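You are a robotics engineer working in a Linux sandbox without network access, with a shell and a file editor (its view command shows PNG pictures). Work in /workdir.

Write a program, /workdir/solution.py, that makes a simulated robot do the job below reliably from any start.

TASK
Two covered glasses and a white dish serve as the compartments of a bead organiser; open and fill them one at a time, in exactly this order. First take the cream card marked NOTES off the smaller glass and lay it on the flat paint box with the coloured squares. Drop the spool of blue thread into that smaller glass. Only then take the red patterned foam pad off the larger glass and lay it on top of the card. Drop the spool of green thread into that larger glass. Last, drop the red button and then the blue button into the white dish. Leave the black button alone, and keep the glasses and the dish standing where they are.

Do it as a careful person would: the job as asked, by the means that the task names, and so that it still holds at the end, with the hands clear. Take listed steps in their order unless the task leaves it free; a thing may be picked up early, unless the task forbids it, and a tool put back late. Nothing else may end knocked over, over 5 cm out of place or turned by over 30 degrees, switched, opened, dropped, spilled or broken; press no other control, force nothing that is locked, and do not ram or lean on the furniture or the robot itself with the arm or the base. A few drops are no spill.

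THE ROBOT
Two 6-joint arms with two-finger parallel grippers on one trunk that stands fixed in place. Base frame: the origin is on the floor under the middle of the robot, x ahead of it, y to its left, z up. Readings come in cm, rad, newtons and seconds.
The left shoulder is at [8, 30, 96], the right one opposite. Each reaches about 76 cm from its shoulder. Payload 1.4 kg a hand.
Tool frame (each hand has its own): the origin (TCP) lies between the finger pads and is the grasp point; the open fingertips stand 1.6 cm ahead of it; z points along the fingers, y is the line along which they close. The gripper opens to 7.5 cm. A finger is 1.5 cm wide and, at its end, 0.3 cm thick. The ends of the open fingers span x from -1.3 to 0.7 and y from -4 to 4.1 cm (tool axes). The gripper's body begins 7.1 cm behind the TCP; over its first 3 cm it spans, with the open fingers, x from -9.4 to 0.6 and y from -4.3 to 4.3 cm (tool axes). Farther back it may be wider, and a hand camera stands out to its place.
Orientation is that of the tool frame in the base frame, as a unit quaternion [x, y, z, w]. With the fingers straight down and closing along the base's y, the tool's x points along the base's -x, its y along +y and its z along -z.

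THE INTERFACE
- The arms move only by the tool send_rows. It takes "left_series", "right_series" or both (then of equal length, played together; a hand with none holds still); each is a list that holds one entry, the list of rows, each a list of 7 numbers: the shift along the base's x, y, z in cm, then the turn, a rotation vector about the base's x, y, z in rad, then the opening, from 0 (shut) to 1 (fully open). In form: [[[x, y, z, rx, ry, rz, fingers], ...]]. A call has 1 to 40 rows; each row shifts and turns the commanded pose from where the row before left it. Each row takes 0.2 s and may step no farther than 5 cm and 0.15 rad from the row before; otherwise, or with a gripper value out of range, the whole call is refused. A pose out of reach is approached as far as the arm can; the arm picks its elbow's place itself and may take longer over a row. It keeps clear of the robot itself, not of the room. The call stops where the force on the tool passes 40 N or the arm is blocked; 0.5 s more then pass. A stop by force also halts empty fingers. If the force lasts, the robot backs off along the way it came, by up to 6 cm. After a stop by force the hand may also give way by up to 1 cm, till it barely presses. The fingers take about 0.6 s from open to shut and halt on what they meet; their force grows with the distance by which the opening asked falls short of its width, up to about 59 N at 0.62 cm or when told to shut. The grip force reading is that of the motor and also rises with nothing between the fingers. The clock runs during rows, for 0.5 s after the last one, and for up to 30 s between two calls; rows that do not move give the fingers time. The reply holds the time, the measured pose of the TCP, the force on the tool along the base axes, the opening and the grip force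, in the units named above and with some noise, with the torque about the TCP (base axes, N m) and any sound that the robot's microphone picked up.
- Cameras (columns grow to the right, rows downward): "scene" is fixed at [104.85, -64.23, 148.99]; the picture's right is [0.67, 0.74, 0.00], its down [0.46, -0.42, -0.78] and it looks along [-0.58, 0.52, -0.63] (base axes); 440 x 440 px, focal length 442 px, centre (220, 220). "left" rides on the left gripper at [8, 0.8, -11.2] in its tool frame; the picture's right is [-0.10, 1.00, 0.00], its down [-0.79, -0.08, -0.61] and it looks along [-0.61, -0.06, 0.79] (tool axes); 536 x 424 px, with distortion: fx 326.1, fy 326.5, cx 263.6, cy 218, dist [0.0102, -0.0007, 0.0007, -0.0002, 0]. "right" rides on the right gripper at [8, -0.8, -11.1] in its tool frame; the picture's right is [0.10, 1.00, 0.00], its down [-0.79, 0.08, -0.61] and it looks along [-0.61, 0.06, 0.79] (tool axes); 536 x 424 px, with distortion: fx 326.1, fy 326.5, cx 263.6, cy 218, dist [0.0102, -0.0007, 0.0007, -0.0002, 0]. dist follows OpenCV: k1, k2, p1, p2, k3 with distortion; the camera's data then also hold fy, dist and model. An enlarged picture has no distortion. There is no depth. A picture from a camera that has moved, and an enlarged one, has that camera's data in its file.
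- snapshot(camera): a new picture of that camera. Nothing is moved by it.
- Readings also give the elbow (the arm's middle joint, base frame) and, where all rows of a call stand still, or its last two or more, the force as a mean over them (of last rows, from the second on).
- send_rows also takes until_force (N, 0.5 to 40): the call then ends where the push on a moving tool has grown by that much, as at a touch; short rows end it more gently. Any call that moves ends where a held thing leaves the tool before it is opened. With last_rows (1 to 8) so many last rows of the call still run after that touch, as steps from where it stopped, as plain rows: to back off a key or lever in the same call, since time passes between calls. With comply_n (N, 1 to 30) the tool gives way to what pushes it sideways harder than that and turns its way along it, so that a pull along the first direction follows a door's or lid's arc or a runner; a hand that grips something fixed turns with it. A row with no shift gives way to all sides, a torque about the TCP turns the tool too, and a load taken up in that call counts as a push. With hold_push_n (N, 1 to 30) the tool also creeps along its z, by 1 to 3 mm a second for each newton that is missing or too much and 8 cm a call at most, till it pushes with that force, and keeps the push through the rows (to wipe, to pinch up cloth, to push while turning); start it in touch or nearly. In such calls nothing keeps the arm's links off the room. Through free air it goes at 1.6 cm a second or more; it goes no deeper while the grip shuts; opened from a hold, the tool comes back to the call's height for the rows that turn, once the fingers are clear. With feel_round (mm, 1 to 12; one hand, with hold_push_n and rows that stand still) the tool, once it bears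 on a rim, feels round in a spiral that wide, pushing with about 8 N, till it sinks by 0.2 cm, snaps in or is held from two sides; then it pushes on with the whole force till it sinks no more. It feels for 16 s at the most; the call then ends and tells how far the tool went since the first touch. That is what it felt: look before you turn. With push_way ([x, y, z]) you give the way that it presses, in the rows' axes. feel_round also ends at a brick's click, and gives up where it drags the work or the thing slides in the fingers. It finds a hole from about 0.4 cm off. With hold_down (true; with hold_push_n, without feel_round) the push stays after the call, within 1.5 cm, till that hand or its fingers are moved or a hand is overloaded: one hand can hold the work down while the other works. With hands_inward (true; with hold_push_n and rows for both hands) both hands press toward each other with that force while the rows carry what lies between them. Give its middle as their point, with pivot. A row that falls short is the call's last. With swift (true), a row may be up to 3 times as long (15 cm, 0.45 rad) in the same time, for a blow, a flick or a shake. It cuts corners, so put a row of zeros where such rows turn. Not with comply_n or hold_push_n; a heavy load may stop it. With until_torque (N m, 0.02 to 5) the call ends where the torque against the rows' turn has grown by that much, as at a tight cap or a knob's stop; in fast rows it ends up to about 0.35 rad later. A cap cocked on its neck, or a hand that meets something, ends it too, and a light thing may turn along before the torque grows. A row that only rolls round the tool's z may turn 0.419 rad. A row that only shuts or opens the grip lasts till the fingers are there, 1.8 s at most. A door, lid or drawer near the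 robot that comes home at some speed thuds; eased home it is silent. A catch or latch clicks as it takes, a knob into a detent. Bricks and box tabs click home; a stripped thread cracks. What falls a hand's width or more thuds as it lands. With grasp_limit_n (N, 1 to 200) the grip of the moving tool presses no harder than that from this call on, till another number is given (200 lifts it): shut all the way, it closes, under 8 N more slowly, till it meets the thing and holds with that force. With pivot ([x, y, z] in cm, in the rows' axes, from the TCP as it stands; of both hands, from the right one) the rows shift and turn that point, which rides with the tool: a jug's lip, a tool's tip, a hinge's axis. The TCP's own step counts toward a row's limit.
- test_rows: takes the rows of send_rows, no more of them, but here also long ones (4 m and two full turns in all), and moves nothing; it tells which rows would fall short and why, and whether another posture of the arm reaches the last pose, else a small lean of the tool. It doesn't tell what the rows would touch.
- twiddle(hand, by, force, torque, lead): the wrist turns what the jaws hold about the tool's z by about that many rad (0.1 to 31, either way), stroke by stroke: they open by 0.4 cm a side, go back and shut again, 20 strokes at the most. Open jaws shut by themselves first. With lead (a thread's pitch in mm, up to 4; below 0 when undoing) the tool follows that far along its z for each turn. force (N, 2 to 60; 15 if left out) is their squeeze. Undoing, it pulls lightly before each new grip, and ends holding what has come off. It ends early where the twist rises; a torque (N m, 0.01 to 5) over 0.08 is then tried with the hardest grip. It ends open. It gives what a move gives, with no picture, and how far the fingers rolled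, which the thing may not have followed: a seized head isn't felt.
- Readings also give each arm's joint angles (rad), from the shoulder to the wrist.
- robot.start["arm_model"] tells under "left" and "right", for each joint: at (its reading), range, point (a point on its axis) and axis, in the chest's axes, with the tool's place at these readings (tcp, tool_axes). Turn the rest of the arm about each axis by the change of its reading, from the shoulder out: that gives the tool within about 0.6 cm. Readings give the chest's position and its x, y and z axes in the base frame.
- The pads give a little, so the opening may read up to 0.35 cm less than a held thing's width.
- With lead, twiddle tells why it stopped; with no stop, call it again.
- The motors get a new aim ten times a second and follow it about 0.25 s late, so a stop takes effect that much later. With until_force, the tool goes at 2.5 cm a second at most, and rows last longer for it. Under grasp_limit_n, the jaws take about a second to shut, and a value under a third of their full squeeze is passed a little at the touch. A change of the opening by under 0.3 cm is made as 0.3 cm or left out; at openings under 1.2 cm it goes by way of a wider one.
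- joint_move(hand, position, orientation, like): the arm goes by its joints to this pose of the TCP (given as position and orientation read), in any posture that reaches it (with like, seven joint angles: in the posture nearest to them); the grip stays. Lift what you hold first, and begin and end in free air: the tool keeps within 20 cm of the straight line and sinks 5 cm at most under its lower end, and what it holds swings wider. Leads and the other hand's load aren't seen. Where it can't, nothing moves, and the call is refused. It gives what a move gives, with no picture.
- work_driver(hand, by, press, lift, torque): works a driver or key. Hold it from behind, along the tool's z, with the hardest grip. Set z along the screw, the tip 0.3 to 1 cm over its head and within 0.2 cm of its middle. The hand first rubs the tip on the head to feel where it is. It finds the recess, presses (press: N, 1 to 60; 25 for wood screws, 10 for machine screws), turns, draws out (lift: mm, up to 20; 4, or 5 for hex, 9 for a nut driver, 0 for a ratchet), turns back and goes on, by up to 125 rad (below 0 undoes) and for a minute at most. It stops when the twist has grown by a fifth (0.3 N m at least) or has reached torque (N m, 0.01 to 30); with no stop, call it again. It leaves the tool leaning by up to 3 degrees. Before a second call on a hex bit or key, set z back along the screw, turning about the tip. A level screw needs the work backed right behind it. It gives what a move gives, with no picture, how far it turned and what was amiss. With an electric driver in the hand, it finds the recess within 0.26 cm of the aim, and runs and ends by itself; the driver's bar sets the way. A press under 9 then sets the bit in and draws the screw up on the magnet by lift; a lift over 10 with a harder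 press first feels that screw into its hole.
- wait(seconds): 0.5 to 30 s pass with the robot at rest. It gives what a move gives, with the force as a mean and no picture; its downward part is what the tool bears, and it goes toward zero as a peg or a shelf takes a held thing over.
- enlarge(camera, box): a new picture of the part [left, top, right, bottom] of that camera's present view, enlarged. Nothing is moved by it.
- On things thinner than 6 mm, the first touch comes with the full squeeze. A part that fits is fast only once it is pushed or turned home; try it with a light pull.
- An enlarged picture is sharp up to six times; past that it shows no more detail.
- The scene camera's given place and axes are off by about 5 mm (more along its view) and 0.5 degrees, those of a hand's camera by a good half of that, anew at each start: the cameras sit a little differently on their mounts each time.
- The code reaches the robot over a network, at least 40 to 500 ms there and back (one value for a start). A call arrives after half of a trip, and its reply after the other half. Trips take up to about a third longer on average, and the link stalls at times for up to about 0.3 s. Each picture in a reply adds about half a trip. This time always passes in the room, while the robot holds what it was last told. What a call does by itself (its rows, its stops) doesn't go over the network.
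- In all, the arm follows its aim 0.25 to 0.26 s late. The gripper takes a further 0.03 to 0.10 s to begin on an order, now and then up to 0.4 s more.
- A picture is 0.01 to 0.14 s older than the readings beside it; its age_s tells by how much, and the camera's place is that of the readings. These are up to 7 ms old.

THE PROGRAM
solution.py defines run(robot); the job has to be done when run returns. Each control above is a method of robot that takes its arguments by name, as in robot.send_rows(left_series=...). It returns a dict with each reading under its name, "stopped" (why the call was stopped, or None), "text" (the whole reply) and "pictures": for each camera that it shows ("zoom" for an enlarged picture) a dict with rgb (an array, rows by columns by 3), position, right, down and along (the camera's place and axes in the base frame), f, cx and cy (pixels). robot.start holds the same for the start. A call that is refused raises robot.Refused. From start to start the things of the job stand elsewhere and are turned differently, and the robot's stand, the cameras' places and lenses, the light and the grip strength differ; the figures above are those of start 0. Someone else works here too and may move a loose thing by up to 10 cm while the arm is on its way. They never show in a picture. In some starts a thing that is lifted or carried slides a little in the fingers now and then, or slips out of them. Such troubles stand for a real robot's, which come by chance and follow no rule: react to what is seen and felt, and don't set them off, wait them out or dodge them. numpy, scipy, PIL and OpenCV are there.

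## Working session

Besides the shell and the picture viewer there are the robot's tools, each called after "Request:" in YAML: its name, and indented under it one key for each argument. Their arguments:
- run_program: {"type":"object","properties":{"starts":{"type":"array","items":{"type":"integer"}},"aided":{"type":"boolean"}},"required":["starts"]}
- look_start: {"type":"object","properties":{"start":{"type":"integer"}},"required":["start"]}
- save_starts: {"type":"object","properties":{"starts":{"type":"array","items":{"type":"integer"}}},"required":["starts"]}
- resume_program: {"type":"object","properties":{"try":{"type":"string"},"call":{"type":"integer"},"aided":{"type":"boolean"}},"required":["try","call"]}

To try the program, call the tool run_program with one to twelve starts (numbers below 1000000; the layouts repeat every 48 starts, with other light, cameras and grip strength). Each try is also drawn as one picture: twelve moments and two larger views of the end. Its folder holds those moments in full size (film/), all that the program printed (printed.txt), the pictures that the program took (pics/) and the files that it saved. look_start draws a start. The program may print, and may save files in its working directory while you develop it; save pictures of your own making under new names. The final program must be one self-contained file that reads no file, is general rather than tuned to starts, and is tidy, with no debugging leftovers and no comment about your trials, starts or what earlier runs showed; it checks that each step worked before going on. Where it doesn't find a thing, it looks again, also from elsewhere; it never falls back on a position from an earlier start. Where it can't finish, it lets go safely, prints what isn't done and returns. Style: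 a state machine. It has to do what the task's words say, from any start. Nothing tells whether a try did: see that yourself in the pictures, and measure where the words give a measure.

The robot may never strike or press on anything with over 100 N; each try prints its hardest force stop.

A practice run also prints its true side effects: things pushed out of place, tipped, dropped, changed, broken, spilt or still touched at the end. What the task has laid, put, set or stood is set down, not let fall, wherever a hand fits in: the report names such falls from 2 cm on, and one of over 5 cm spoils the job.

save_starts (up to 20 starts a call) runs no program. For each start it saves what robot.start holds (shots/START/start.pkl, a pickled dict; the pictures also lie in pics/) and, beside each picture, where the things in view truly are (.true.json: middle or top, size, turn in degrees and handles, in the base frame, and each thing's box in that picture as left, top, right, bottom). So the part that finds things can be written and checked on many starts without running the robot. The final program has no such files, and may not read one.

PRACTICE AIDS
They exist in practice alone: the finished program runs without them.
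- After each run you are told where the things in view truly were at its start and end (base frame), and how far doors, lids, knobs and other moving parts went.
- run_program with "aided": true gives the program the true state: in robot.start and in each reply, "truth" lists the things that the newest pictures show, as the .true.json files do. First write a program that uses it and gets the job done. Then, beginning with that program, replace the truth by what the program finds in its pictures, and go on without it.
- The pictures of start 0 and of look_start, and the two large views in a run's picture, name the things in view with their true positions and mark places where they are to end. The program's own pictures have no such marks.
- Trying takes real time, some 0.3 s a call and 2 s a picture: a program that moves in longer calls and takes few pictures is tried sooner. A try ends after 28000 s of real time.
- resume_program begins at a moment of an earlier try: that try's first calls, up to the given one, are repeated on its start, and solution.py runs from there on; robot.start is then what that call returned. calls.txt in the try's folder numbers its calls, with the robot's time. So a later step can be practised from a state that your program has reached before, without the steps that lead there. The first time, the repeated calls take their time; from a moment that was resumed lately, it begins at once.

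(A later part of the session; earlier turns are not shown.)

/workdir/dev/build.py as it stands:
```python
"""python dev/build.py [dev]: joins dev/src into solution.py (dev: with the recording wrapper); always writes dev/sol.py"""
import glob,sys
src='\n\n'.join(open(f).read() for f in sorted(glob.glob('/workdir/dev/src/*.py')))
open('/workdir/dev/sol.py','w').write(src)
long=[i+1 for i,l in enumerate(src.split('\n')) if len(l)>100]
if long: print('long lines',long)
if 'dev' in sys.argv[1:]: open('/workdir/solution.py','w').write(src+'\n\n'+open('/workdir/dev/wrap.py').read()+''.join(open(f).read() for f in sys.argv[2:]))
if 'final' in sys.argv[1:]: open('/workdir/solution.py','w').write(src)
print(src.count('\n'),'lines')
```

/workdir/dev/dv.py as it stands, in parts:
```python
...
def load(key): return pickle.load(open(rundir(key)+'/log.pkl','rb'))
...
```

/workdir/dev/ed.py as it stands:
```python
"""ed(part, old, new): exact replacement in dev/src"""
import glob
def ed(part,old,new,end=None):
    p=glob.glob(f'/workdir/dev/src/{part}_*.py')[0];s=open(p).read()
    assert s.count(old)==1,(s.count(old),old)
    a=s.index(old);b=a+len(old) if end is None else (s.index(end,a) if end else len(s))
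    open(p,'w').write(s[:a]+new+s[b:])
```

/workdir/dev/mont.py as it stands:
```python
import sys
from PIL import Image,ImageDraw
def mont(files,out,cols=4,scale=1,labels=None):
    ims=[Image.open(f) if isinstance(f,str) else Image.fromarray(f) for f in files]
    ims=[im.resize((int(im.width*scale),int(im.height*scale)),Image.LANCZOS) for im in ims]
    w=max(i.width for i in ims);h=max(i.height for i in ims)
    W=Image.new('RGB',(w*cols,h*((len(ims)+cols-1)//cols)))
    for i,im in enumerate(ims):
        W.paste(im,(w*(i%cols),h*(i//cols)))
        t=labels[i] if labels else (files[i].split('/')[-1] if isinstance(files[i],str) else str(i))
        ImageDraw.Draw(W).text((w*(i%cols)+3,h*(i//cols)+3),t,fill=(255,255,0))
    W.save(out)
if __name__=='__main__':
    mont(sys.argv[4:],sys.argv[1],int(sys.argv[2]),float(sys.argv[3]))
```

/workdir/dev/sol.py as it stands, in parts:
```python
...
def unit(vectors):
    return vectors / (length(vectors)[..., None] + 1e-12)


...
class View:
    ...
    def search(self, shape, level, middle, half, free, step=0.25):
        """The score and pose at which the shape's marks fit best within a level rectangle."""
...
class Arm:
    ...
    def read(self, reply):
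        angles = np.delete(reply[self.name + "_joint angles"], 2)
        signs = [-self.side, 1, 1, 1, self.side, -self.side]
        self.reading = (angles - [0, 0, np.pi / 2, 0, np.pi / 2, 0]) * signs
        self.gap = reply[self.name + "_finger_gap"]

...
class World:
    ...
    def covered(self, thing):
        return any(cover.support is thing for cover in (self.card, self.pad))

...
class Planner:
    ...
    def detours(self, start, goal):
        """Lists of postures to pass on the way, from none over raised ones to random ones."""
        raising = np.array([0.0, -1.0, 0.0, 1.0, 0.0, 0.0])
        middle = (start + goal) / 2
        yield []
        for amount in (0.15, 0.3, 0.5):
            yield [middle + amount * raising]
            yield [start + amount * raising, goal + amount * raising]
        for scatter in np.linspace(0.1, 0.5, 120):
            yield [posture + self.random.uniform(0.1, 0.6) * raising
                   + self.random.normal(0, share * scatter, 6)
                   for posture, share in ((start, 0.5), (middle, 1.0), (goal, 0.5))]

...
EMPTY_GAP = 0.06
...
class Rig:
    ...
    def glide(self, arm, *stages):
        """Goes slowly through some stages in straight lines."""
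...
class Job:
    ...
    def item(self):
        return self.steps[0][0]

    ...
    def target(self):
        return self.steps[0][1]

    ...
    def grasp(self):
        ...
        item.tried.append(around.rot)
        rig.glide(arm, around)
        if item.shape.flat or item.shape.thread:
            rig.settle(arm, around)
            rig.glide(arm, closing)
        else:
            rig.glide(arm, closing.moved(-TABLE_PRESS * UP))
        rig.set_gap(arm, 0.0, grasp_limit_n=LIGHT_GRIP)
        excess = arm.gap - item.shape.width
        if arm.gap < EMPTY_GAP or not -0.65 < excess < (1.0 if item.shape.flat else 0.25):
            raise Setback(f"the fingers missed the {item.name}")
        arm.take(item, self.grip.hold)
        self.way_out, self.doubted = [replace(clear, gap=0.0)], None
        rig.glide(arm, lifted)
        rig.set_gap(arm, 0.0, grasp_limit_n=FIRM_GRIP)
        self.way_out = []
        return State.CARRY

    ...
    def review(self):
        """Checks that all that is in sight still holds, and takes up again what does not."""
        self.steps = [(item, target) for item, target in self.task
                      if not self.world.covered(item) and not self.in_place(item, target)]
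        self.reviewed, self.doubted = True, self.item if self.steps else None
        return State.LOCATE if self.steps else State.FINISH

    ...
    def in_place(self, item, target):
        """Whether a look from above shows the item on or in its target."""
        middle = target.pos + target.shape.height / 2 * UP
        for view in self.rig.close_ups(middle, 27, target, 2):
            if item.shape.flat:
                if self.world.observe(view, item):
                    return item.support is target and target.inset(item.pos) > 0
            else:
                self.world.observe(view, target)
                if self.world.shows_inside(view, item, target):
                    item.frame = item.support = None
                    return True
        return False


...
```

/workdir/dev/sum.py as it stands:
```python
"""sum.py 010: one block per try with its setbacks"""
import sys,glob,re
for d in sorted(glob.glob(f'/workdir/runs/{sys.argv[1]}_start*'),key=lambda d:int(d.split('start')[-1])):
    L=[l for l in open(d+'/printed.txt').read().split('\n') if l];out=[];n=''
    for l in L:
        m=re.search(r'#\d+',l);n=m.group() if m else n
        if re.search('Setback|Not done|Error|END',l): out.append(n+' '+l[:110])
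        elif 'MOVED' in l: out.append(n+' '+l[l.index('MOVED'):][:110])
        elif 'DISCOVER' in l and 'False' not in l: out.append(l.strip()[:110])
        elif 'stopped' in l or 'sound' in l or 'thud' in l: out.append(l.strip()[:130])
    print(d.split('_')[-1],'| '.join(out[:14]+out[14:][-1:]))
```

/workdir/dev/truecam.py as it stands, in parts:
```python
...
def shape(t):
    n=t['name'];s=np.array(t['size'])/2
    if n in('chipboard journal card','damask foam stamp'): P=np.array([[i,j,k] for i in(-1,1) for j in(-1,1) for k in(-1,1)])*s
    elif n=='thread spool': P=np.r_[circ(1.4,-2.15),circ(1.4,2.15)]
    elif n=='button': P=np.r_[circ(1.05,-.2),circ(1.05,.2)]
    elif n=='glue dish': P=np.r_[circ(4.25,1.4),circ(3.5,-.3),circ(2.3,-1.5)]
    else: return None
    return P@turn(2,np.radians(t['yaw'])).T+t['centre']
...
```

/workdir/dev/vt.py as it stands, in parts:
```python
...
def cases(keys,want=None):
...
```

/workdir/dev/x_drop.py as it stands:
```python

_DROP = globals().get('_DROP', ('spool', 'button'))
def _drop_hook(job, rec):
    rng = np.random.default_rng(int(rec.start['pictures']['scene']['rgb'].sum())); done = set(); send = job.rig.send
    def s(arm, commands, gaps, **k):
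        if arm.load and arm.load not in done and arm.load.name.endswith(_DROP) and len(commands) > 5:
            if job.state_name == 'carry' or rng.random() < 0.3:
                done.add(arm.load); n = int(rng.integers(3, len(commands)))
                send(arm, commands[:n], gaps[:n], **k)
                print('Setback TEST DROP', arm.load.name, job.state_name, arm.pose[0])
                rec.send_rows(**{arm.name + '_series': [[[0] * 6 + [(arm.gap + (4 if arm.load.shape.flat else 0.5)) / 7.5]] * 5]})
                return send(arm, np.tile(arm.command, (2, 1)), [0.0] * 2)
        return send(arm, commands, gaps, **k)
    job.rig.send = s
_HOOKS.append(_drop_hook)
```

```bash
cd /workdir && sed -i 's/out\[:14\]+out\[14:\]\[-1:\]/out[:22]+out[22:][-1:]/' dev/sum.py && python dev/sum.py 015 | sed 's/#[0-9]* Setback in [A-Z]*: the load slipped out of the fingers| //g; s/#[0-9]* MOVED \(card\|foam pad\)[^|]*| //g; s/array//g; s/Setback //g'
```

```text
start0 #72 TEST DROP blue spool carry [55.   22.79 94.46]| #104 MOVED green spool [-3.3   7.81 -0.01]| #104 in GRASP: the green spool has moved| #114 TEST DROP green spool grasp [ 40.86 -38.06  85.76]| #137 TEST DROP red button carry [ 60.05 -47.45  87.68]| #152 TEST DROP blue button carry [ 48.73 -28.8   98.67]| #154 None ['heard: thud']| #157 DISCOVER blue button (([ 54.13, -33.73,  80.  ]), 'Shape', None)| #186 END t=460 calls 188 cpu 51
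start1 #66 TEST DROP blue spool grasp [59.77 18.95 85.49]| #84 DISCOVER blue spool (([60.73, 18.42, 80.  ]), 'Shape', None)| #131 in GRASP: the green spool is not seen where it was| #135 MOVED green spool [ 0.61 -6.15 -0.  ]| #146 TEST DROP green spool carry [ 44.55 -18.58  96.25]| #148 None ['heard: thud']| #161 TEST DROP red button carry [ 55.38 -34.48  91.86]| #163 None ['heard: thud']| #170 DISCOVER red button (([ 55.57, -34.73,  80.  ]), 'Shape', None)| #198 TEST DROP blue button carry [ 45.6  -22.91 110.21]| #201 None ['heard: thud, thud']| #208 DISCOVER blue button (([ 60.39, -47.69,  80.  ]), 'Shape', None)| #238 END t=624 calls 240 cpu 57
start3 #69 TEST DROP blue spool grasp [52.8  32.44 84.17]| #114 TEST DROP green spool carry [ 44.1  -24.3   99.53]| #116 None ['heard: thud']| #132 TEST DROP red button carry [ 49.4  -36.34  98.4 ]| #134 None ['heard: thud']| #149 TEST DROP blue button carry [ 41.53 -25.53  98.27]| #151 None ['heard: thud']| #154 DISCOVER blue button (([ 41.37, -25.32,  80.  ]), 'Shape', None)| #186 END t=499 calls 188 cpu 50
start5 #66 in GRASP: the blue spool is not seen where it was| #74 MOVED blue spool [-4.71 -3.69  0.01]| #83 TEST DROP blue spool grasp [52.87 46.08 84.39]| #128 TEST DROP green spool carry [42.7  -4.56 96.46]| #145 DISCOVER green spool (([45.66, -8.73, 80.  ]), 'LyingSpool', None)| #154 stopped in row 4 (right hand): the held thing left the tool; the commanded pose is now the measured one ['stopped in row 4 (r| #154 in GRASP: stopped in row 4 (right hand): the held thing left the tool; the commanded pose is now the m| #174 TEST DROP red button carry [ 49.52 -18.6   91.6 ]| #176 None ['heard: thud']| #183 DISCOVER red button (([ 49.97, -18.66,  80.  ]), 'Shape', None)| #211 TEST DROP blue button grasp [40.01  7.   84.81]| #219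 DISCOVER blue button (([39.95,  7.04, 80.  ]), 'Shape', None)| #251 END t=568 calls 253 cpu 61
start7 #69 TEST DROP blue spool carry [55.71 52.25 96.1 ]| #71 None ['heard: thud']| #74 DISCOVER blue spool (([57.81, 52.3 , 80.  ]), 'Shape', None)| #123 in GRASP: the green spool is not seen where it was| #127 MOVED green spool [ 0.78 -9.03  0.01]| #141 TEST DROP green spool carry [41.54  2.04 93.52]| #143 None ['heard: thud']| #146 DISCOVER green spool (([43.51,  1.34, 80.  ]), 'Shape', None)| #176 TEST DROP red button carry [47.05 -0.77 87.57]| #181 DISCOVER red button (([47.12, -0.97, 80.  ]), 'Shape', None)| #212 TEST DROP blue button carry [54.94 16.53 90.44]| #217 DISCOVER blue button (([55.7 , 16.65, 80.  ]), 'Shape', None)| #246 END t=611 calls 248 cpu 65
start12 #71 TEST DROP blue spool carry [54.67 27.9  97.71]| #73 None ['heard: thud']| #89 DISCOVER blue spool (([61.76, 41.1 , 80.  ]), 'LyingSpool', None)| #93 in GRASP: the blue spool is not seen where it was| #105 in GRASP: the fingers missed the blue spool| #123 in GRASP: the fingers missed the blue spool| #129 MOVED blue spool [ 0.71  0.41 -0.04]| #136 in GRASP: the fingers missed the blue spool| #153 in GRASP: the fingers missed the blue spool| #170 in GRASP: the fingers missed the blue spool| #187 in GRASP: the fingers missed the blue spool| #203 in GRASP: the fingers missed the blue spool| #217 in GRASP: the fingers missed the blue spool| #232 in GRASP: the fingers missed the blue spool| #239 Not done: the blue spool to the smaller glass| #239 Not done: the foam pad to the card| #239 Not done: the green spool to the larger glass| #239 Not done: the red button to the white dish| #239 Not done: the blue button to the white dish| #239 END t=536 calls 240 cpu 42
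start17 #73 TEST DROP blue spool grasp [58.56 52.13 86.68]| #81 DISCOVER blue spool (([59.84, 52.62, 80.  ]), 'Shape', None)| #133 TEST DROP green spool carry [48.25 -2.66 91.93]| #138 DISCOVER green spool (([49.69, -3.36, 80.  ]), 'Shape', None)| #169 TEST DROP red button grasp [ 49.04 -15.99  83.84]| #177 DISCOVER red button (([ 48.63, -16.22,  80.  ]), 'Shape', None)| #206 TEST DROP blue button carry [51.88 11.01 90.63]| #208 None ['heard: thud']| #211 DISCOVER blue button (([52.93, 11.17, 80.  ]), 'Shape', None)| #242 END t=512 calls 244 cpu 52
start19 #69 TEST DROP blue spool grasp [56.99 28.76 86.67]| #77 DISCOVER blue spool (([58.16, 29.1 , 80.  ]), 'Shape', None)| #129 TEST DROP green spool carry [ 40.3  -26.93  94.97]| #131 None ['heard: thud']| #142 TEST DROP red button grasp [ 39.04 -40.58  85.07]| #150 DISCOVER red button (([ 38.9 , -40.49,  80.  ]), 'Shape', None)| #155 MOVED red button [-0.16 -7.88 -0.  ]| #155 in GRASP: the red button has moved| #191 TEST DROP blue button carry [ 34.43 -19.81  90.46]| #193 None ['heard: thud, thud']| #216 in LOCATE: the blue button cannot be found| #238 in LOCATE: the blue button cannot be found| #259 in LOCATE: the blue button cannot be found| #259 Not done: the blue button to the white dish| #259 END t=554 calls 261 cpu 52
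```

```bash
cd /workdir && python - <<'EOF'
import pickle
for run,rg,h in (('015_start12',list(range(101,108))+list(range(120,125))+[135,136,137],'left'),('015_start5',range(149,158),'right')):
  log=pickle.load(open(f'/workdir/runs/{run}/log.pkl','rb'))
  for i in rg:
    n,k,r=log[i]
    if n=='send_rows': print(i,round(r['t'],1),{a:b for a,b in k.items() if 'series' not in a},r[h+'_position'],r[h+'_finger_gap'],r[h+'_finger_force'],r[h+'_ft_force'],r[h+'_orientation'])
    else: print(i,n)
EOF
grep -v '^$' runs/015_start12/printed.txt | grep -A45 "#89 DISC" | cut -c1-140; grep -v '^$' runs/015_start5/printed.txt | grep -A25 "#145 DISC" | cut -c1-140
```

```text
101 231.5 {} [61.84, 41.29, 85.0] 5.2 0.0 [-4.0, -0.8, 1.2] [-0.381, 0.844, 0.126, 0.355]
102 snapshot
103 233.0 {} [61.72, 41.36, 84.57] 5.2 0.1 [-2.0, -1.2, 1.5] [-0.381, 0.845, 0.129, 0.352]
104 235.3 {} [61.7, 41.34, 81.2] 5.2 0.0 [-5.2, -1.7, 1.6] [-0.379, 0.855, 0.132, 0.327]
105 236.8 {} [61.76, 41.23, 81.25] 5.2 0.0 [-3.9, 0.4, 0.8] [-0.379, 0.855, 0.135, 0.327]
106 240.2 {'grasp_limit_n': 9} [61.83, 41.32, 81.21] 1.62 6.0 [-4.6, 0.1, 1.6] [-0.38, 0.855, 0.136, 0.326]
107 241.5 {} [61.82, 41.29, 81.24] 5.22 0.1 [-5.4, -0.6, -0.3] [-0.379, 0.855, 0.137, 0.326]
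120 269.6 {} [61.34, 41.4, 81.56] 5.33 0.0 [-4.9, 0.6, 1.0] [-0.396, 0.893, 0.088, 0.194]
121 270.6 {} [61.32, 41.52, 81.65] 5.33 0.0 [2.3, -0.4, -0.9] [-0.398, 0.892, 0.088, 0.197]
122 271.7 {} [61.41, 41.39, 81.52] 5.33 0.2 [6.2, 1.6, -0.1] [-0.397, 0.892, 0.087, 0.199]
123 273.4 {} [61.57, 41.57, 82.53] 5.33 0.0 [-4.2, -0.8, -1.1] [-0.397, 0.891, 0.086, 0.202]
124 276.9 {'grasp_limit_n': 9} [61.62, 41.56, 82.57] 1.62 7.4 [-2.9, -0.9, -0.8] [-0.399, 0.89, 0.087, 0.205]
135 302.4 {} [62.53, 41.71, 81.16] 5.2 0.0 [-5.1, -1.3, 1.3] [-0.206, 0.913, 0.057, 0.346]
136 303.9 {} [62.49, 41.75, 81.1] 5.2 0.1 [-2.9, 0.3, 1.2] [-0.206, 0.913, 0.057, 0.346]
137 307.4 {'grasp_limit_n': 9} [62.52, 41.78, 81.06] 1.6 10.3 [-4.2, -0.3, 0.9] [-0.206, 0.913, 0.057, 0.347]
149 340.6 {} [45.41, -7.87, 86.07] 5.11 0.1 [-4.8, -2.6, -0.6] [0.17, 0.983, 0.062, 0.017]
150 snapshot
151 343.0 {} [45.56, -8.18, 82.4] 5.11 0.0 [-10.3, -3.4, 0.9] [0.174, 0.984, 0.036, -0.013]
152 344.4 {} [45.44, -7.9, 82.38] 5.11 0.0 [-5.6, -2.9, 0.6] [0.173, 0.984, 0.038, -0.015]
153 347.4 {'grasp_limit_n': 9} [45.47, -7.79, 82.32] 2.27 10.3 [2.0, 1.1, 2.2] [0.173, 0.984, 0.038, -0.018]
154 349.1 {} [45.21, -8.0, 83.67] 1.62 5.3 [-1.0, -0.5, -1.0] [0.171, 0.984, 0.047, -0.008]
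155 350.1 {} [45.21, -8.0, 83.68] 1.62 5.0 [-0.8, -0.9, 0.0] [0.171, 0.984, 0.047, -0.008]
156 353.4 {} [45.36, -8.05, 90.96] 1.62 5.9 [3.1, 1.3, -0.4] [0.168, 0.98, 0.096, 0.057]
157 357.4 {} [42.02, 0.96, 94.96] 1.62 5.3 [-4.6, -4.4, -2.2] [-0.02, 0.985, 0.071, 0.154]
   #89 DISCOVER blue spool (array([61.76, 41.1 , 80.  ]), 'LyingSpool', None)
   #89 saw ['card', 'blue spool', 'green spool', 'red button', 'blue button', 'smaller glass'] corr None
#89 t=200 PLAN blue spool left [ 23.98  36.4  100.29] gap 7.5 0.1
#89 t=200 APPROACH blue spool left [ 23.98  36.4  100.29] gap 7.5 0.1
   #91 saw ['black button'] corr [-0.11  0.04 -0.11]
#91 t=208 GRASP blue spool left [61.49 40.93 90.43] gap 5.1 0.2
   #92 glide err [0.14 0.05 0.17] tilt 43 F [-4.3, -0.9, 1.2] gap 5.1
   #93 saw ['black button'] corr [-0.03 -0.12  0.01]
Setback in GRASP: the blue spool is not seen where it was
#93 t=211 RECOVER blue spool left [61.78 40.84 85.76] gap 5.1 0.2
   #95 glide err [ 0.06 -0.02 -0.31] tilt 39 F [4.1, 0.2, -1.0] gap 5.1
#95 t=215 LOCATE blue spool left [61.65 40.91 90.18] gap 5.1 0.0
   #97 saw ['blue spool', 'black button'] corr [-0.05 -0.08 -0.02]
#97 t=218 PLAN blue spool left [ 52.38  39.91 100.46] gap 7.3 0.1
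#98 t=223 APPROACH blue spool left [ 23.86  36.43 100.26] gap 7.3 0.0
   #100 saw ['blue spool', 'black button'] corr [-0.1   0.   -0.14]
#100 t=228 GRASP blue spool left [61.36 41.15 90.4 ] gap 5.2 0.1
   #101 glide err [0.03 0.04 0.18] tilt 43 F [-4.0, -0.8, 1.2] gap 5.2
   #102 saw ['blue spool', 'black button'] corr [-0.06 -0.12  0.01]
   #104 glide err [-0.04  0.02  0.  ] tilt 46 F [-5.2, -1.7, 1.6] gap 5.2
   #105 glide err [ 0.06 -0.1   0.1 ] tilt 46 F [-3.9, 0.4, 0.8] gap 5.2
Setback in GRASP: the fingers missed the blue spool
#106 t=240 RECOVER blue spool left [61.72 40.98 81.96] gap 1.62 6.0
   #108 glide err [-0.11  0.05 -0.63] tilt 43 F [3.1, 0.7, -1.5] gap 5.22
   #109 glide err [ 0.    0.13 -0.34] tilt 39 F [6.3, 0.8, -0.6] gap 5.22
#109 t=247 LOCATE blue spool left [61.59 41.14 90.17] gap 5.22 0.0
   #111 saw ['blue spool', 'black button'] corr [-0.03 -0.04  0.04]
#111 t=251 PLAN blue spool left [ 52.4   39.99 100.48] gap 7.5 0.1
#112 t=255 APPROACH blue spool left [ 23.93  36.37 100.28] gap 7.5 0.1
   #114 saw ['blue spool', 'black button'] corr [-0.01 -0.   -0.05]
#114 t=260 GRASP blue spool left [61.67 40.99 90.52] gap 5.33 0.0
   #115 glide err [0.11 0.11 0.15] tilt 59 F [-11.6, -0.9, -1.6] gap 5.33
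   #116 saw ['blue spool', 'black button'] corr [ 0.16 -0.29 -0.13]
   #119 glide err [0.1  0.15 0.6 ] tilt 62 F [-3.7, -2.1, 1.0] gap 5.33
   #123 glide err [0.19 0.16 0.73] tilt 62 F [-4.2, -0.8, -1.1] gap 5.33
Setback in GRASP: the fingers missed the blue spool
#124 t=277 RECOVER blue spool left [61.81 41.24 82.84] gap 1.62 7.4
   #126 glide err [-0.08 -0.08 -0.5 ] tilt 59 F [5.0, 0.5, -0.4] gap 5.22
   #127 glide err [-0.01  0.06 -0.36] tilt 55 F [8.0, 0.8, 1.5] gap 5.22
#127 t=283 LOCATE blue spool left [61.55 41.11 90.23] gap 5.22 0.1
   #129 saw ['blue spool', 'black button'] corr [-0.03  0.05  0.  ] MOVED blue spool [ 0.71  0.41 -0.04]
#129 t=287 PLAN blue spool left [ 52.6   40.11 100.92] gap 7.5 0.0
#130 t=291 APPROACH blue spool left [ 24.05  36.4  100.23] gap 7.5 0.0
   #132 saw [] corr [0. 0. 0.]
#132 t=297 GRASP blue spool left [62.27 41.61 90.6 ] gap 5.2 0.0
   #133 glide err [0.1  0.08 0.  ] tilt 43 F [-6.3, -0.8, 0.4] gap 5.2
   #145 DISCOVER green spool (array([45.66, -8.73, 80.  ]), 'LyingSpool', None)
   #145 saw ['foam pad', 'green spool', 'red button', 'blue button', 'larger glass'] corr [-0.01 -0.01  0.04]
#145 t=324 PLAN green spool right [ 38.29  -1.65 102.38] gap 7.49 0.0
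#146 t=331 APPROACH green spool right [ 25.69 -36.53  99.83] gap 7.49 0.0
   #148 saw ['white dish', 'green spool', 'larger glass'] corr [ 0.06 -0.17  0.05]
#148 t=338 GRASP green spool right [45.47 -8.73 90.75] gap 5.11 0.0
   #149 glide err [-0.05  0.07 -0.05] tilt 86 F [-4.8, -2.6, -0.6] gap 5.11
   #150 saw ['green spool'] corr [ 0.09 -0.07  0.06]
   #151 glide err [ 0.02 -0.21 -0.03] tilt 86 F [-10.3, -3.4, 0.9] gap 5.11
   #152 glide err [-0.1   0.02 -0.05] tilt 86 F [-5.6, -2.9, 0.6] gap 5.11
   #154 stopped in row 4 (right hand): the held thing left the tool; the commanded pose is now the measured one ['stopped in row 4 (right ha
Setback in GRASP: stopped in row 4 (right hand): the held thing left the tool; the commanded pose is now the measured one
#154 t=349 RECOVER green spool right [45.15 -8.69 83.35] gap 1.62 5.3
   #156 glide err [-0.06 -0.03 -0.23] tilt 81 F [3.1, 1.3, -0.4] gap 1.62
#156 t=353 CARRY green spool right [45.36 -8.71 90.49] gap 1.62 5.9
   #158 saw ['foam pad', 'white dish', 'blue button', 'larger glass'] corr [-0.07  0.05  0.08]
#158 t=357 RELEASE green spool right [42.21  0.05 94.36] gap 1.62 5.3
   #159 glide err [0.2 0.  0.2] tilt 74 F [-0.5, 0.2, 1.1] gap 1.62
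   #160 glide err [ 0.01 -0.01  0.17] tilt 80 F [-4.7, -4.7, -2.1] gap 1.62
   #162 glide err [-0.07 -0.13 -0.45] tilt 74 F [-1.0, 0.8, -1.9] gap 3.53
#162 t=367 VERIFY green spool right [42.3  -0.09 93.77] gap 3.53 0.1
   #164 saw ['blue button', 'larger glass'] corr [-0.03  0.03  0.03]
   area 9.8
#164 t=370 LOCATE red button right [43.87 -3.58 98.65] gap 7.49 0.1
#164 t=370 PLAN red button right [43.87 -3.58 98.65] gap 7.49 0.1
#165 t=374 APPROACH red button right [ 25.65 -36.53 100.06] gap 7.49 0.0
```

```bash
cd /workdir && python - <<'EOF'
import sys; sys.path.insert(0,'dev')
from ed import ed
ed(7,'''        excess = arm.gap - item.shape.width
        if arm.gap < EMPTY_GAP or not -0.65 < excess < (1.0 if item.shape.flat else 0.25):
''','''        width = item.shape.width
        if not width / 3 < arm.gap < width + (1.0 if item.shape.flat else 0.25):
''')
ed(5,'''raising = np.array([0.0, -1.0, 0.0, 1.0, 0.0, 0.0])''','''raising = np.array([0.0, -1.0, 0.0, 0.5, 0.0, 0.0])''')
ed(7,'''        """Checks that all that is in sight still holds, and takes up again what does not."""
        self.steps = [(item, target) for item, target in self.task
                      if not self.world.covered(item) and not self.in_place(item, target)]
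''','''        """Checks that every step still holds, and takes up again what does not."""
        self.steps = [step for step in self.task if not self.in_place(*step)]
''')
ed(7,'''        """Whether a look from above shows the item on or in its target."""
''','''        """Whether a look from above shows the item on or in its target, or last showed it so."""
        if self.world.covered(item):
            return item.support is target
''')
EOF
cat > dev/x_dropc.py <<'EOF'

_DROP = ('card', 'pad')
EOF
cat > dev/x_relay.py <<'EOF'

def _relay_hook(job, rec):
    global releases
    orig = getattr(releases, 'orig', releases)
    def r(world, arm, item, hold, target):
        o = orig(world, arm, item, hold, target)
        if target and not item.shape.flat and not item.tried: o.cost = o.cost + np.inf
        if item.name == 'blue button' and len(item.tried) > 1: o.cost = o.cost + np.inf
        return o
    r.orig = orig; releases = r
_HOOKS.append(_relay_hook)
EOF
python dev/build.py dev dev/x_relay.py
```

```text
1800 lines
```

Request:
run_program:
  starts: [2,15,36]

```text
start 2: the program ran to its end; ended at 673 s after 266 calls; force stops 0; side effects: none; picture: runs/016_start2/film.png
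truly, at the start (base frame, cm): chipboard journal card middle [41.1, 18.7, 88.1], turned 60.0 degrees; paint box middle [43.4, 4.4, 80.8], turned -1.0 degrees; thread spool middle [55.6, 18.8, 82.1], turned -159.0 degrees; glass of colour wash middle [41.1, 18.7, 84.0], turned -30.0 degrees; damask foam stamp middle [35.3, -11.1, 89.6], turned -151.0 degrees; thread spool middle [38.4, -24.2, 82.1], turned 58.0 degrees; rinse glass middle [35.3, -11.1, 84.6], turned -151.0 degrees; button middle [37.2, -36.6, 80.2], turned -106.0 degrees; glue dish middle [54.4, -28.7, 81.5], turned -86.0 degrees; button middle [36.0, -4.1, 80.2], turned -90.0 degrees; button middle [54.0, 38.9, 80.2], turned -90.0 degrees; bottom tea-dyed page middle [76.0, -28.5, 80.0], its own corners [[61.7, -18.2, 80.0], [62.4, -39.8, 80.1], [90.3, -38.8, 80.0], [89.6, -17.2, 80.0]], 100% lying open; middle tea-dyed page middle [76.3, -28.9, 80.1], its own corners [[62.4, -18.0, 80.0], [62.3, -39.6, 80.1], [90.2, -39.8, 80.0], [90.3, -18.2, 80.1]], 100% lying open; top tea-dyed page middle [76.6, -29.3, 80.1], its own corners [[63.2, -17.8, 80.1], [62.1, -39.4, 80.1], [90.0, -40.8, 80.1], [91.1, -19.2, 80.1]], 100% lying open; sienna brayer middle [72.5, -4.0, 81.3], turned -89.0 degrees
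truly, at the end (base frame, cm): chipboard journal card middle [46.0, -0.4, 81.7], turned -33.0 degrees; paint box middle [44.1, 4.6, 80.8], turned 2.0 degrees; thread spool middle [41.1, 18.5, 83.3], turned -146.0 degrees; glass of colour wash middle [41.1, 18.7, 84.0], turned -30.0 degrees; damask foam stamp middle [45.6, -0.3, 82.2], turned -126.0 degrees; thread spool middle [35.6, -11.0, 83.3], turned 74.0 degrees; rinse glass middle [35.3, -11.1, 84.6], turned -151.0 degrees; button middle [54.5, -29.6, 81.0], turned -23.0 degrees; glue dish middle [54.4, -28.7, 81.5], turned -87.0 degrees; button middle [36.4, -3.9, 80.2], turned -13.0 degrees; button middle [54.0, 38.9, 80.2], turned -90.0 degrees
truly, parts that move: spare black brayer roller turns from 0 (shut) to 360 (open) degrees: 0 at the start, 0 to 0 on the way, 0 at the end; sienna brayer roller turns from 0 (shut) to 360 (open) degrees: 0 at the start, 0 to 0 on the way, 0 at the end

start 15: the program ran to its end; ended at 549 s after 261 calls; force stops 0; side effects: none; picture: runs/016_start15/film.png
truly, at the start (base frame, cm): chipboard journal card middle [54.3, 31.6, 88.1], turned 122.0 degrees; paint box middle [57.1, 15.0, 80.8], turned -85.0 degrees; thread spool middle [53.6, 63.6, 82.1], turned 129.0 degrees; glass of colour wash middle [54.3, 31.6, 84.0], turned 32.0 degrees; damask foam stamp middle [39.4, 11.3, 89.6], turned 93.0 degrees; thread spool middle [40.8, 2.9, 82.1], turned -148.0 degrees; rinse glass middle [39.4, 11.3, 84.6], turned 93.0 degrees; button middle [46.0, -21.8, 80.2], turned -139.0 degrees; glue dish middle [55.6, -1.1, 81.5], turned -92.0 degrees; button middle [40.7, 17.0, 80.2], turned 58.0 degrees; button middle [59.0, 65.7, 80.2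], turned -90.0 degrees; sienna brayer middle [77.5, -9.0, 81.3], turned -89.0 degrees; spare black brayer middle [76.8, -54.0, 81.3], turned -87.0 degrees; top tea-dyed page middle [81.6, -34.3, 80.1], its own corners [[68.2, -22.8, 80.1], [67.1, -44.4, 80.1], [95.0, -45.8, 80.1], [96.1, -24.2, 80.1]], 100% lying open
truly, at the end (base frame, cm): chipboard journal card middle [52.8, 15.0, 81.7], turned 124.0 degrees; paint box middle [57.1, 15.0, 80.8], turned -85.0 degrees; thread spool middle [54.5, 31.4, 83.3], turned 92.0 degrees; glass of colour wash middle [54.3, 31.6, 84.0], turned 32.0 degrees; damask foam stamp middle [52.2, 14.5, 82.2], turned 113.0 degrees; rinse glass middle [39.4, 11.3, 84.6], turned 93.0 degrees; button middle [55.8, -2.2, 81.0], turned -100.0 degrees; glue dish middle [55.6, -1.1, 81.5], turned -92.0 degrees; button middle [43.4, -3.7, 80.2], turned 35.0 degrees
truly, parts that move: sienna brayer roller turns from 0 (shut) to 360 (open) degrees: 0 at the start, 0 to 0 on the way, 0 at the end

start 36: the program ran to its end; ended at 532 s after 249 calls; force stops 0; side effects: none; picture: runs/016_start36/film.png
truly, at the start (base frame, cm): chipboard journal card middle [44.4, 33.6, 88.1], turned 8.0 degrees; paint box middle [53.2, 11.7, 80.8], turned 178.0 degrees; thread spool middle [62.5, 32.3, 82.1], turned 103.0 degrees; glass of colour wash middle [44.4, 33.6, 84.0], turned -82.0 degrees; damask foam stamp middle [60.7, -7.0, 89.6], turned -17.0 degrees; thread spool middle [48.7, -11.3, 82.1], turned -40.0 degrees; rinse glass middle [60.7, -7.0, 84.6], turned -17.0 degrees; button middle [46.6, -31.7, 80.2], turned -31.0 degrees; glue dish middle [57.0, -26.5, 81.5], turned -21.0 degrees; button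 middle [45.1, -0.6, 80.2], turned 88.0 degrees; button middle [64.0, 47.3, 80.2], turned -90.0 degrees; spare black brayer middle [81.8, -49.0, 81.3], turned -87.0 degrees
truly, at the end (base frame, cm): chipboard journal card middle [51.5, 13.3, 81.7], turned 1.0 degrees; paint box middle [53.2, 11.7, 80.8], turned 178.0 degrees; thread spool middle [44.5, 33.8, 83.3], turned 103.0 degrees; glass of colour wash middle [44.4, 33.6, 84.0], turned -82.0 degrees; damask foam stamp middle [51.3, 12.8, 82.2], turned 84.0 degrees; thread spool middle [61.7, -6.7, 83.3], turned -90.0 degrees; rinse glass middle [60.7, -7.0, 84.6], turned -17.0 degrees; button middle [56.6, -27.4, 81.0], turned 20.0 degrees; glue dish middle [57.0, -26.5, 81.5], turned -21.0 degrees; button middle [43.6, -3.9, 80.2], turned 89.0 degrees
truly, parts that move: sienna brayer roller turns from 0 (shut) to 360 (open) degrees: 0 at the start, 0 to 0 on the way, 0 at the end
```

```bash
cd /workdir && python dev/sum.py 016 | sed 's/array//g; s/Setback //g' | cut -c1-1500
```

```text
start2 #60 MOVED card [ 1.29 -2.54  0.09]| #65 MOVED blue spool [ 0.21 -6.8   0.03]| #65 in GRASP: the blue spool has moved| #88 DISCOVER blue spool (([52.11, 19.79, 80.  ]), 'Shape', None)| #131 MOVED foam pad [ 0.19 -0.4  -0.1 ]| #148 DISCOVER green spool (([ 47.83, -16.51,  80.  ]), 'Shape', None)| #184 DISCOVER red button (([ 48.12, -16.16,  80.  ]), 'Shape', None)| #205 in APPROACH: the blue button is not seen where it was| #219 stopped in row 7 (left hand): the held thing left the tool; the commanded pose is now the measured one ['heard: thud', 'stopp| #219 in CARRY: the load slipped out of the fingers| #221 DISCOVER blue button (([35.92, -3.59, 80.  ]), 'Shape', None)| #226 in GRASP: the blue button is not seen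 where it was| #241 in CARRY: the hand has no way to put the blue button down there| #242 in CARRY: the hand has no way to put the blue button down there| #243 in CARRY: the hand has no way to put the blue button down there| #244 in CARRY: the hand has no way to put the blue button down there| #245 in CARRY: the hand has no way to put the blue button down there| #246 in CARRY: the hand has no way to put the blue button down there| #247 in CARRY: the hand has no way to put the blue button down there| #248 in CARRY: the hand has no way to put the blue button down there| #249 in CARRY: the hand has no way to put the blue button down there| #250 in CARRY: the hand has no way to put the blue button down there| #265 END t=672 calls 267 cpu 74
start15 #61 MOVED card [ 0.84 -1.02  0.09]| #78 DISCOVER blue spool (([ 44.06, -12.1 ,  80.  ]), 'Shape', None)| #124 MOVED foam pad [-1.12 -0.31  0.09]| #142 DISCOVER green spool (([44.  ,  0.02, 80.  ]), 'Shape', None)| #181 DISCOVER red button (([43.73, -0.22, 80.  ]), 'Shape', None)| #220 DISCOVER blue button (([44.09, -3.95, 80.  ]), 'Shape', None)| #231 in CARRY: the hand has no way to put the blue button down there| #232 in CARRY: the hand has no way to put the blue button down there| #233 in CARRY: the hand has no way to put the blue button down there| #234 in CARRY: the hand has no way to put the blue button down there| #235 in CARRY: the hand has no way to put the blue button down there| #236 in CARRY: the hand has no way to put the blue button down there| #237 in CARRY: the hand has no way to put the blue button down there| #238 in CARRY: the hand has no way to put the blue button down there| #239 in CARRY: the hand has no way to put the blue button down there| #240 in CARRY: the hand has no way to put the blue button down there|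 #241 in CARRY: the hand has no way to put the blue button down there| #242 in CARRY: the hand has no way to put the blue button down there| #243 in CARRY: the hand has no way to put the blue button down there| #244 in CARRY: the hand has no way to put the blue button down there| #245 in CARRY: the hand has no way to put the blue button down there| #246 in CARRY: the hand has no way to put the blue button down there| #260 END t=550 calls 26
start36 #58 MOVED card [0.7  0.3  0.09]| #81 DISCOVER blue spool (([44.2 , -8.04, 80.  ]), 'Shape', None)| #118 MOVED foam pad [-1.38 -0.89  0.05]| #136 DISCOVER green spool (([ 48.07, -12.13,  80.  ]), 'Shape', None)| #174 DISCOVER red button (([ 43.9, -12.2,  80. ]), 'Shape', None)| #209 DISCOVER blue button (([44.05, -3.95, 80.  ]), 'Shape', None)| #219 in CARRY: the hand has no way to put the blue button down there| #220 in CARRY: the hand has no way to put the blue button down there| #221 in CARRY: the hand has no way to put the blue button down there| #222 in CARRY: the hand has no way to put the blue button down there| #223 in CARRY: the hand has no way to put the blue button down there| #224 in CARRY: the hand has no way to put the blue button down there| #225 in CARRY: the hand has no way to put the blue button down there| #226 in CARRY: the hand has no way to put the blue button down there| #227 in CARRY: the hand has no way to put the blue button down there| #228 in CARRY: the hand has no way to put the blue button down there| #229 in CARRY: the hand has no way to put the blue button down there| #230 in CARRY: the hand has no way to put the blue button down there| #231 in CARRY: the hand has no way to put the blue button down there| #232 in CARRY: the hand has no way to put the blue button down there| #233 in CARRY: the hand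 has no way to put the blue button down there| #234 in CARRY: the hand has no way to put the blue button down there| #248 END t=532 calls 250 c
```

View /workdir/runs/016_start2/film.png

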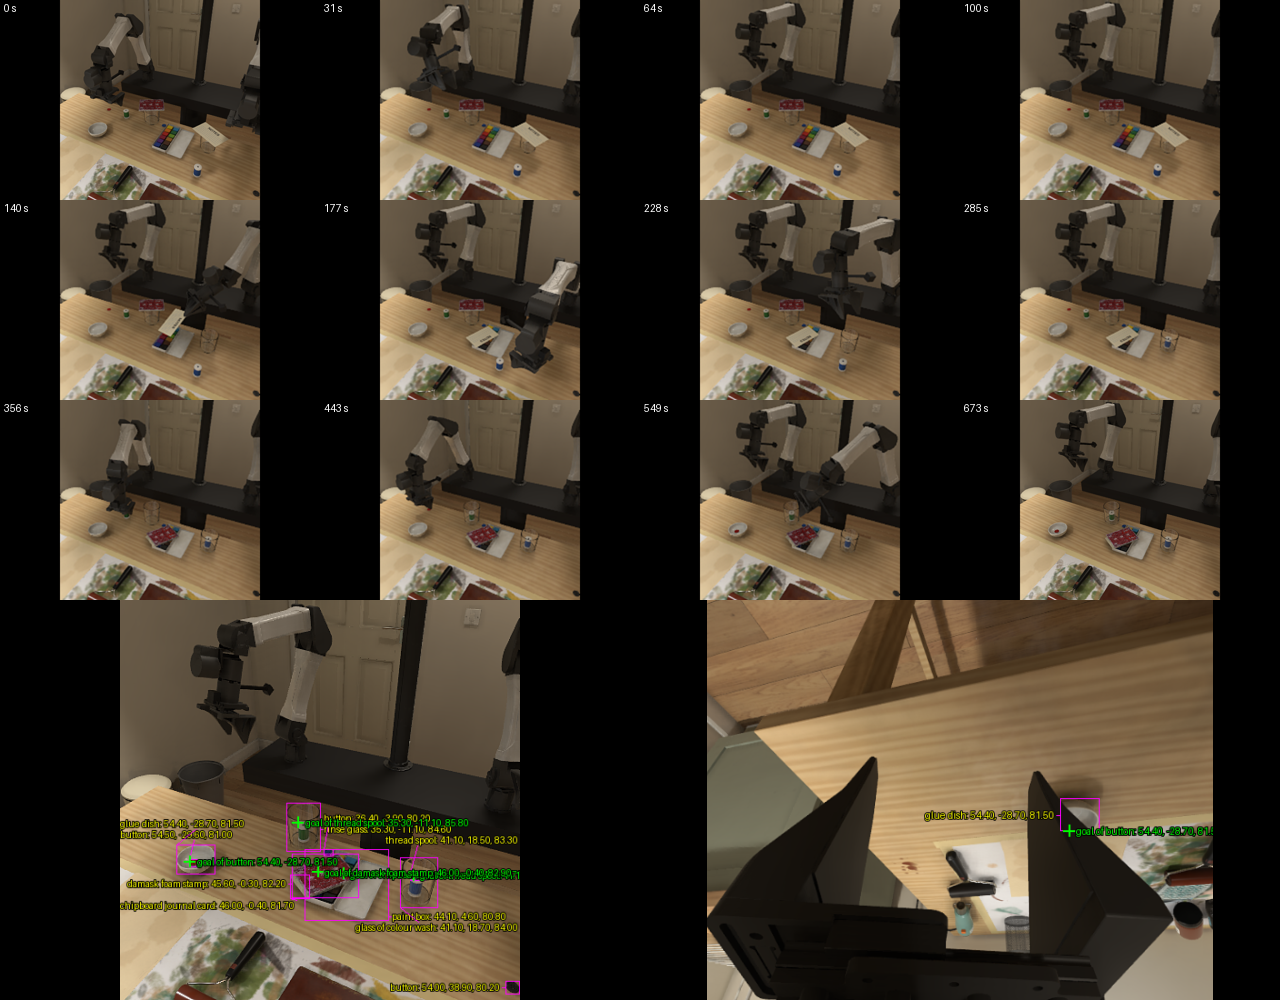

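```bash
cd /workdir && python - <<'EOF'
import pickle
log=pickle.load(open('/workdir/runs/016_start2/log.pkl','rb'));h='left'
for i in list(range(213,220))+list(range(51,60)):
    n,k,r=log[i]
    if n=='send_rows': print(i,round(r['t'],1),len(k[h+'_series'][0]),{a:b for a,b in k.items() if 'series' not in a},r[h+'_position'],r[h+'_finger_gap'],r[h+'_finger_force'],r[h+'_ft_force'],r[h+'_orientation'])
EOF
grep -v '^$' runs/016_start2/printed.txt | grep -A12 -m1 "RELEASE card" | cut -c1-140;  grep -v '^$' runs/016_start2/printed.txt | grep -B9 "#219 stopped" | cut -c1-140
cat > dev/slid.py <<'EOF'
"""how far covers end from where the hand let go, along the laying direction"""
from dv import *
import glob,re
R=[]
for d in sorted(sum((glob.glob(f'/workdir/runs/{n}_start*') for n in sys.argv[1:]),[])):
    txt=open(d+'/printed.txt').read();log=pickle.load(open(d+'/log.pkl','rb'));cs=pickle.load(open(d+'/cases.pkl','rb'))
    for name,sup in (('card','paint box'),('foam pad','card')):
        m=re.search(r'RELEASE %s (\w+).*\n.*\n   #(\d+) glide.*tilt (\d+).*\n.*tilt (\d+)'%name,txt)
        if not m: continue
        h,i=m[1],int(m[2]);z=Rotation.from_quat(log[i][2][h+'_orientation']).as_matrix()[:,2];z=unit(z*[1,1,0])
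        a=[c for c in cs if c['i']<i][-1]['things'];b=[c for c in cs if c['i']>i][0]['things']
        if name not in b: continue
        aim=a[sup][0]+(-2.5*a[sup][1][:,1] if name=='card' else 0);e=b[name][0]-aim;loc=(b[name][0]-b[sup][0])@b[sup][1]
        mv=re.search(r'MOVED %s \[(.*?)\]'%name,txt[m.end():m.end()+900]);mv=np.array(mv[1].split(),float)@z if mv else 0
        R.append((name,int(m[3]),int(m[4]),mv,e@z,loc[0],loc[1],abs(b[name][1][:,0]@z),d.split('/')[-1]))
for name in ('card','foam pad'):
    for key in sorted({r[1:3] for r in R if r[0]==name}):
        A=np.array([r[3:7] for r in R if r[0]==name and r[1:3]==key]);print(name,key,len(A),'moved,along,lx,ly',A.mean(0),A.std(0),np.abs(A).max(0))
for r in R:
    if abs(r[6])>(3.4 if r[0]=='card' else 1) or r[3]>1.6: print(r[:3],np.array(r[3:8]),r[8])
EOF
cd dev; python slid.py 011 012 013 014 015 016
```

```text
213 555.1 2 {} [35.95, -4.52, 83.7] 4.59 0.1 [-3.6, 2.9, 0.4] [0.76, 0.557, -0.245, 0.23]
214 557.1 6 {} [35.92, -4.38, 82.35] 4.59 0.1 [-4.3, 4.2, 1.6] [0.758, 0.567, -0.244, 0.211]
215 559.0 5 {} [36.13, -4.55, 82.35] 4.6 0.3 [0.3, 1.0, 5.4] [0.758, 0.565, -0.244, 0.217]
216 562.1 2 {'grasp_limit_n': 9} [35.9, -4.68, 82.3] 2.08 8.6 [-3.1, 2.7, 4.7] [0.757, 0.563, -0.252, 0.216]
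217 564.5 8 {} [35.94, -4.22, 85.79] 2.08 7.6 [2.1, -1.5, -0.9] [0.759, 0.551, -0.241, 0.25]
218 565.8 2 {'grasp_limit_n': 25} [35.92, -4.23, 85.78] 2.04 23.1 [1.7, -1.6, -1.2] [0.758, 0.551, -0.24, 0.251]
219 568.4 32 {} [36.0, 0.03, 97.87] 0.01 0.0 [-1.3, 0.2, -0.8] [0.773, 0.529, -0.165, 0.31]
52 143.6 5 {} [38.88, 7.48, 95.26] 0.16 25.6 [0.9, 1.7, -2.8] [0.779, 0.316, 0.212, 0.499]
53 146.6 11 {} [40.14, 6.06, 89.02] 0.16 25.8 [-2.8, 2.4, 1.0] [0.78, 0.317, 0.207, 0.498]
54 147.9 2 {} [40.4, 5.93, 89.42] 0.16 25.3 [-0.6, -0.2, -2.0] [0.777, 0.314, 0.21, 0.503]
55 149.3 2 {} [40.42, 5.94, 89.46] 1.57 0.1 [0.5, -0.9, -3.4] [0.777, 0.315, 0.21, 0.503]
56 151.8 8 {} [40.44, 5.94, 85.51] 3.17 0.2 [-2.0, 2.0, 1.1] [0.83, 0.336, 0.174, 0.409]
57 154.3 8 {} [37.6, 8.68, 85.56] 3.17 0.0 [1.7, -2.7, -1.9] [0.831, 0.336, 0.173, 0.408]
58 157.1 10 {} [37.75, 8.57, 90.68] 3.17 0.2 [0.4, -0.1, -2.7] [0.83, 0.335, 0.173, 0.411]
59 160.7 13 {} [38.46, 3.87, 94.6] 7.47 0.1 [-2.1, 2.7, -0.6] [0.945, 0.261, 0.192, 0.038]
#51 t=140 RELEASE card left [38.92  8.14 92.82] gap 0.16 25.3
   #52 glide err [-0.08  0.07  0.03] tilt 27 F [0.9, 1.7, -2.8] gap 0.16
   #53 glide err [-0.22  0.09 -0.37] tilt 27 F [-2.8, 2.4, 1.0] gap 0.16
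   #56 glide err [-0.02  0.08 -0.13] tilt 40 F [-2.0, 2.0, 1.1] gap 3.17
   #57 glide err [-0.18  0.07 -0.11] tilt 40 F [1.7, -2.7, -1.9] gap 3.17
   #58 glide err [-0.02 -0.04  0.16] tilt 40 F [0.4, -0.1, -2.7] gap 3.17
#58 t=157 VERIFY card left [37.84  9.21 89.55] gap 3.17 0.2
   #60 saw ['card', 'blue button'] corr [ 0.04  0.09 -0.08] MOVED card [ 1.29 -2.54  0.09]
#60 t=161 LOCATE blue spool left [38.57  4.98 94.27] gap 7.47 0.1
#60 t=161 PLAN blue spool left [38.57  4.98 94.27] gap 7.47 0.1
#61 t=168 APPROACH blue spool left [25.36 36.97 99.62] gap 7.47 0.1
   #63 saw ['blue spool'] corr [-0.01  0.12  0.1 ]
#63 t=173 GRASP blue spool left [55.17 18.66 92.34] gap 5.17 0.0
#208 t=541 APPROACH blue button left [25.47 37.07 99.78] gap 7.48 0.0
   #210 saw [] corr [0. 0. 0.]
#210 t=549 GRASP blue button left [35.91 -3.41 88.35] gap 4.59 0.0
   #211 glide err [-0.01  0.32 -0.11] tilt 53 F [-2.8, 2.2, 1.0] gap 4.59
   #212 saw ['foam pad'] corr [ 0.    0.05 -0.09]
   #214 glide err [-0.04  0.2   0.36] tilt 54 F [-4.3, 4.2, 1.6] gap 4.59
   #215 glide err [0.12 0.01 0.86] tilt 54 F [0.3, 1.0, 5.4] gap 4.6
   #217 glide err [ 0.02  0.31 -0.27] tilt 51 F [2.1, -1.5, -0.9] gap 2.08
#218 t=566 CARRY blue button left [35.8  -3.23 85.26] gap 2.04 23.1
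   #219 stopped in row 7 (left hand): the held thing left the tool; the commanded pose is now the measured one ['heard: thud', 'stopped in r
card (12, 40) 5 moved,along,lx,ly [ 0.58 -0.49  0.15 -3.2 ] [0.52 0.27 0.3  0.57] [1.31 0.97 0.52 3.87]
card (16, 40) 30 moved,along,lx,ly [ 0.56  0.03 -0.07 -2.57] [0.44 0.34 0.38 0.27] [1.3  0.9  1.17 3.54]
card (21, 40) 9 moved,along,lx,ly [ 0.78  0.25  0.08 -2.47] [0.46 0.49 0.48 0.46] [1.4  0.82 0.72 3.45]
card (27, 40) 4 moved,along,lx,ly [ 1.6   1.49  0.8  -3.87] [0.78 0.81 0.29 0.89] [2.71 2.67 1.29 4.99]
foam pad (12, 40) 17 moved,along,lx,ly [ 0.26 -0.42  0.04  0.17] [0.45 0.44 0.52 0.46] [1.08 1.31 1.08 1.26]
foam pad (16, 32) 2 moved,along,lx,ly [ 0.64 -0.11 -0.13 -0.13] [0.64 0.72 0.68 0.32] [1.28 0.82 0.81 0.45]
foam pad (16, 40) 17 moved,along,lx,ly [ 0.08 -0.41 -0.28  0.  ] [0.63 0.65 0.67 0.49] [1.62 2.28 2.04 1.26]
foam pad (21, 40) 11 moved,along,lx,ly [ 0.4   0.03  0.09 -0.3 ] [0.5  0.43 0.35 0.38] [1.46 0.82 0.77 0.84]
('card', 12, 40) [ 0.   -0.97 -0.11 -3.87  0.98] 011_start15
('card', 27, 40) [ 1.95  1.81  0.56 -4.51  0.95] 011_start2
('card', 16, 40) [ 0.1  -0.7   0.41 -3.54  0.4 ] 012_start1028
('card', 21, 40) [ 1.4   0.82 -0.04 -3.45  0.62] 012_start1032
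('foam pad', 16, 40) [ 0.   -0.83  0.18  1.26  0.86] 013_start1042
('card', 12, 40) [ 0.93 -0.48  0.24 -3.54  0.98] 013_start1071
('card', 12, 40) [ 1.31 -0.3   0.4  -3.42  0.98] 016_start15
('foam pad', 12, 40) [-0.58 -1.31  1.08  1.26  0.38] 016_start15
('card', 27, 40) [ 2.71  2.67  1.29 -4.99  0.94] 016_start2
('foam pad', 16, 40) [-1.62 -2.28 -2.04 -1.07  0.86] 016_start36
```

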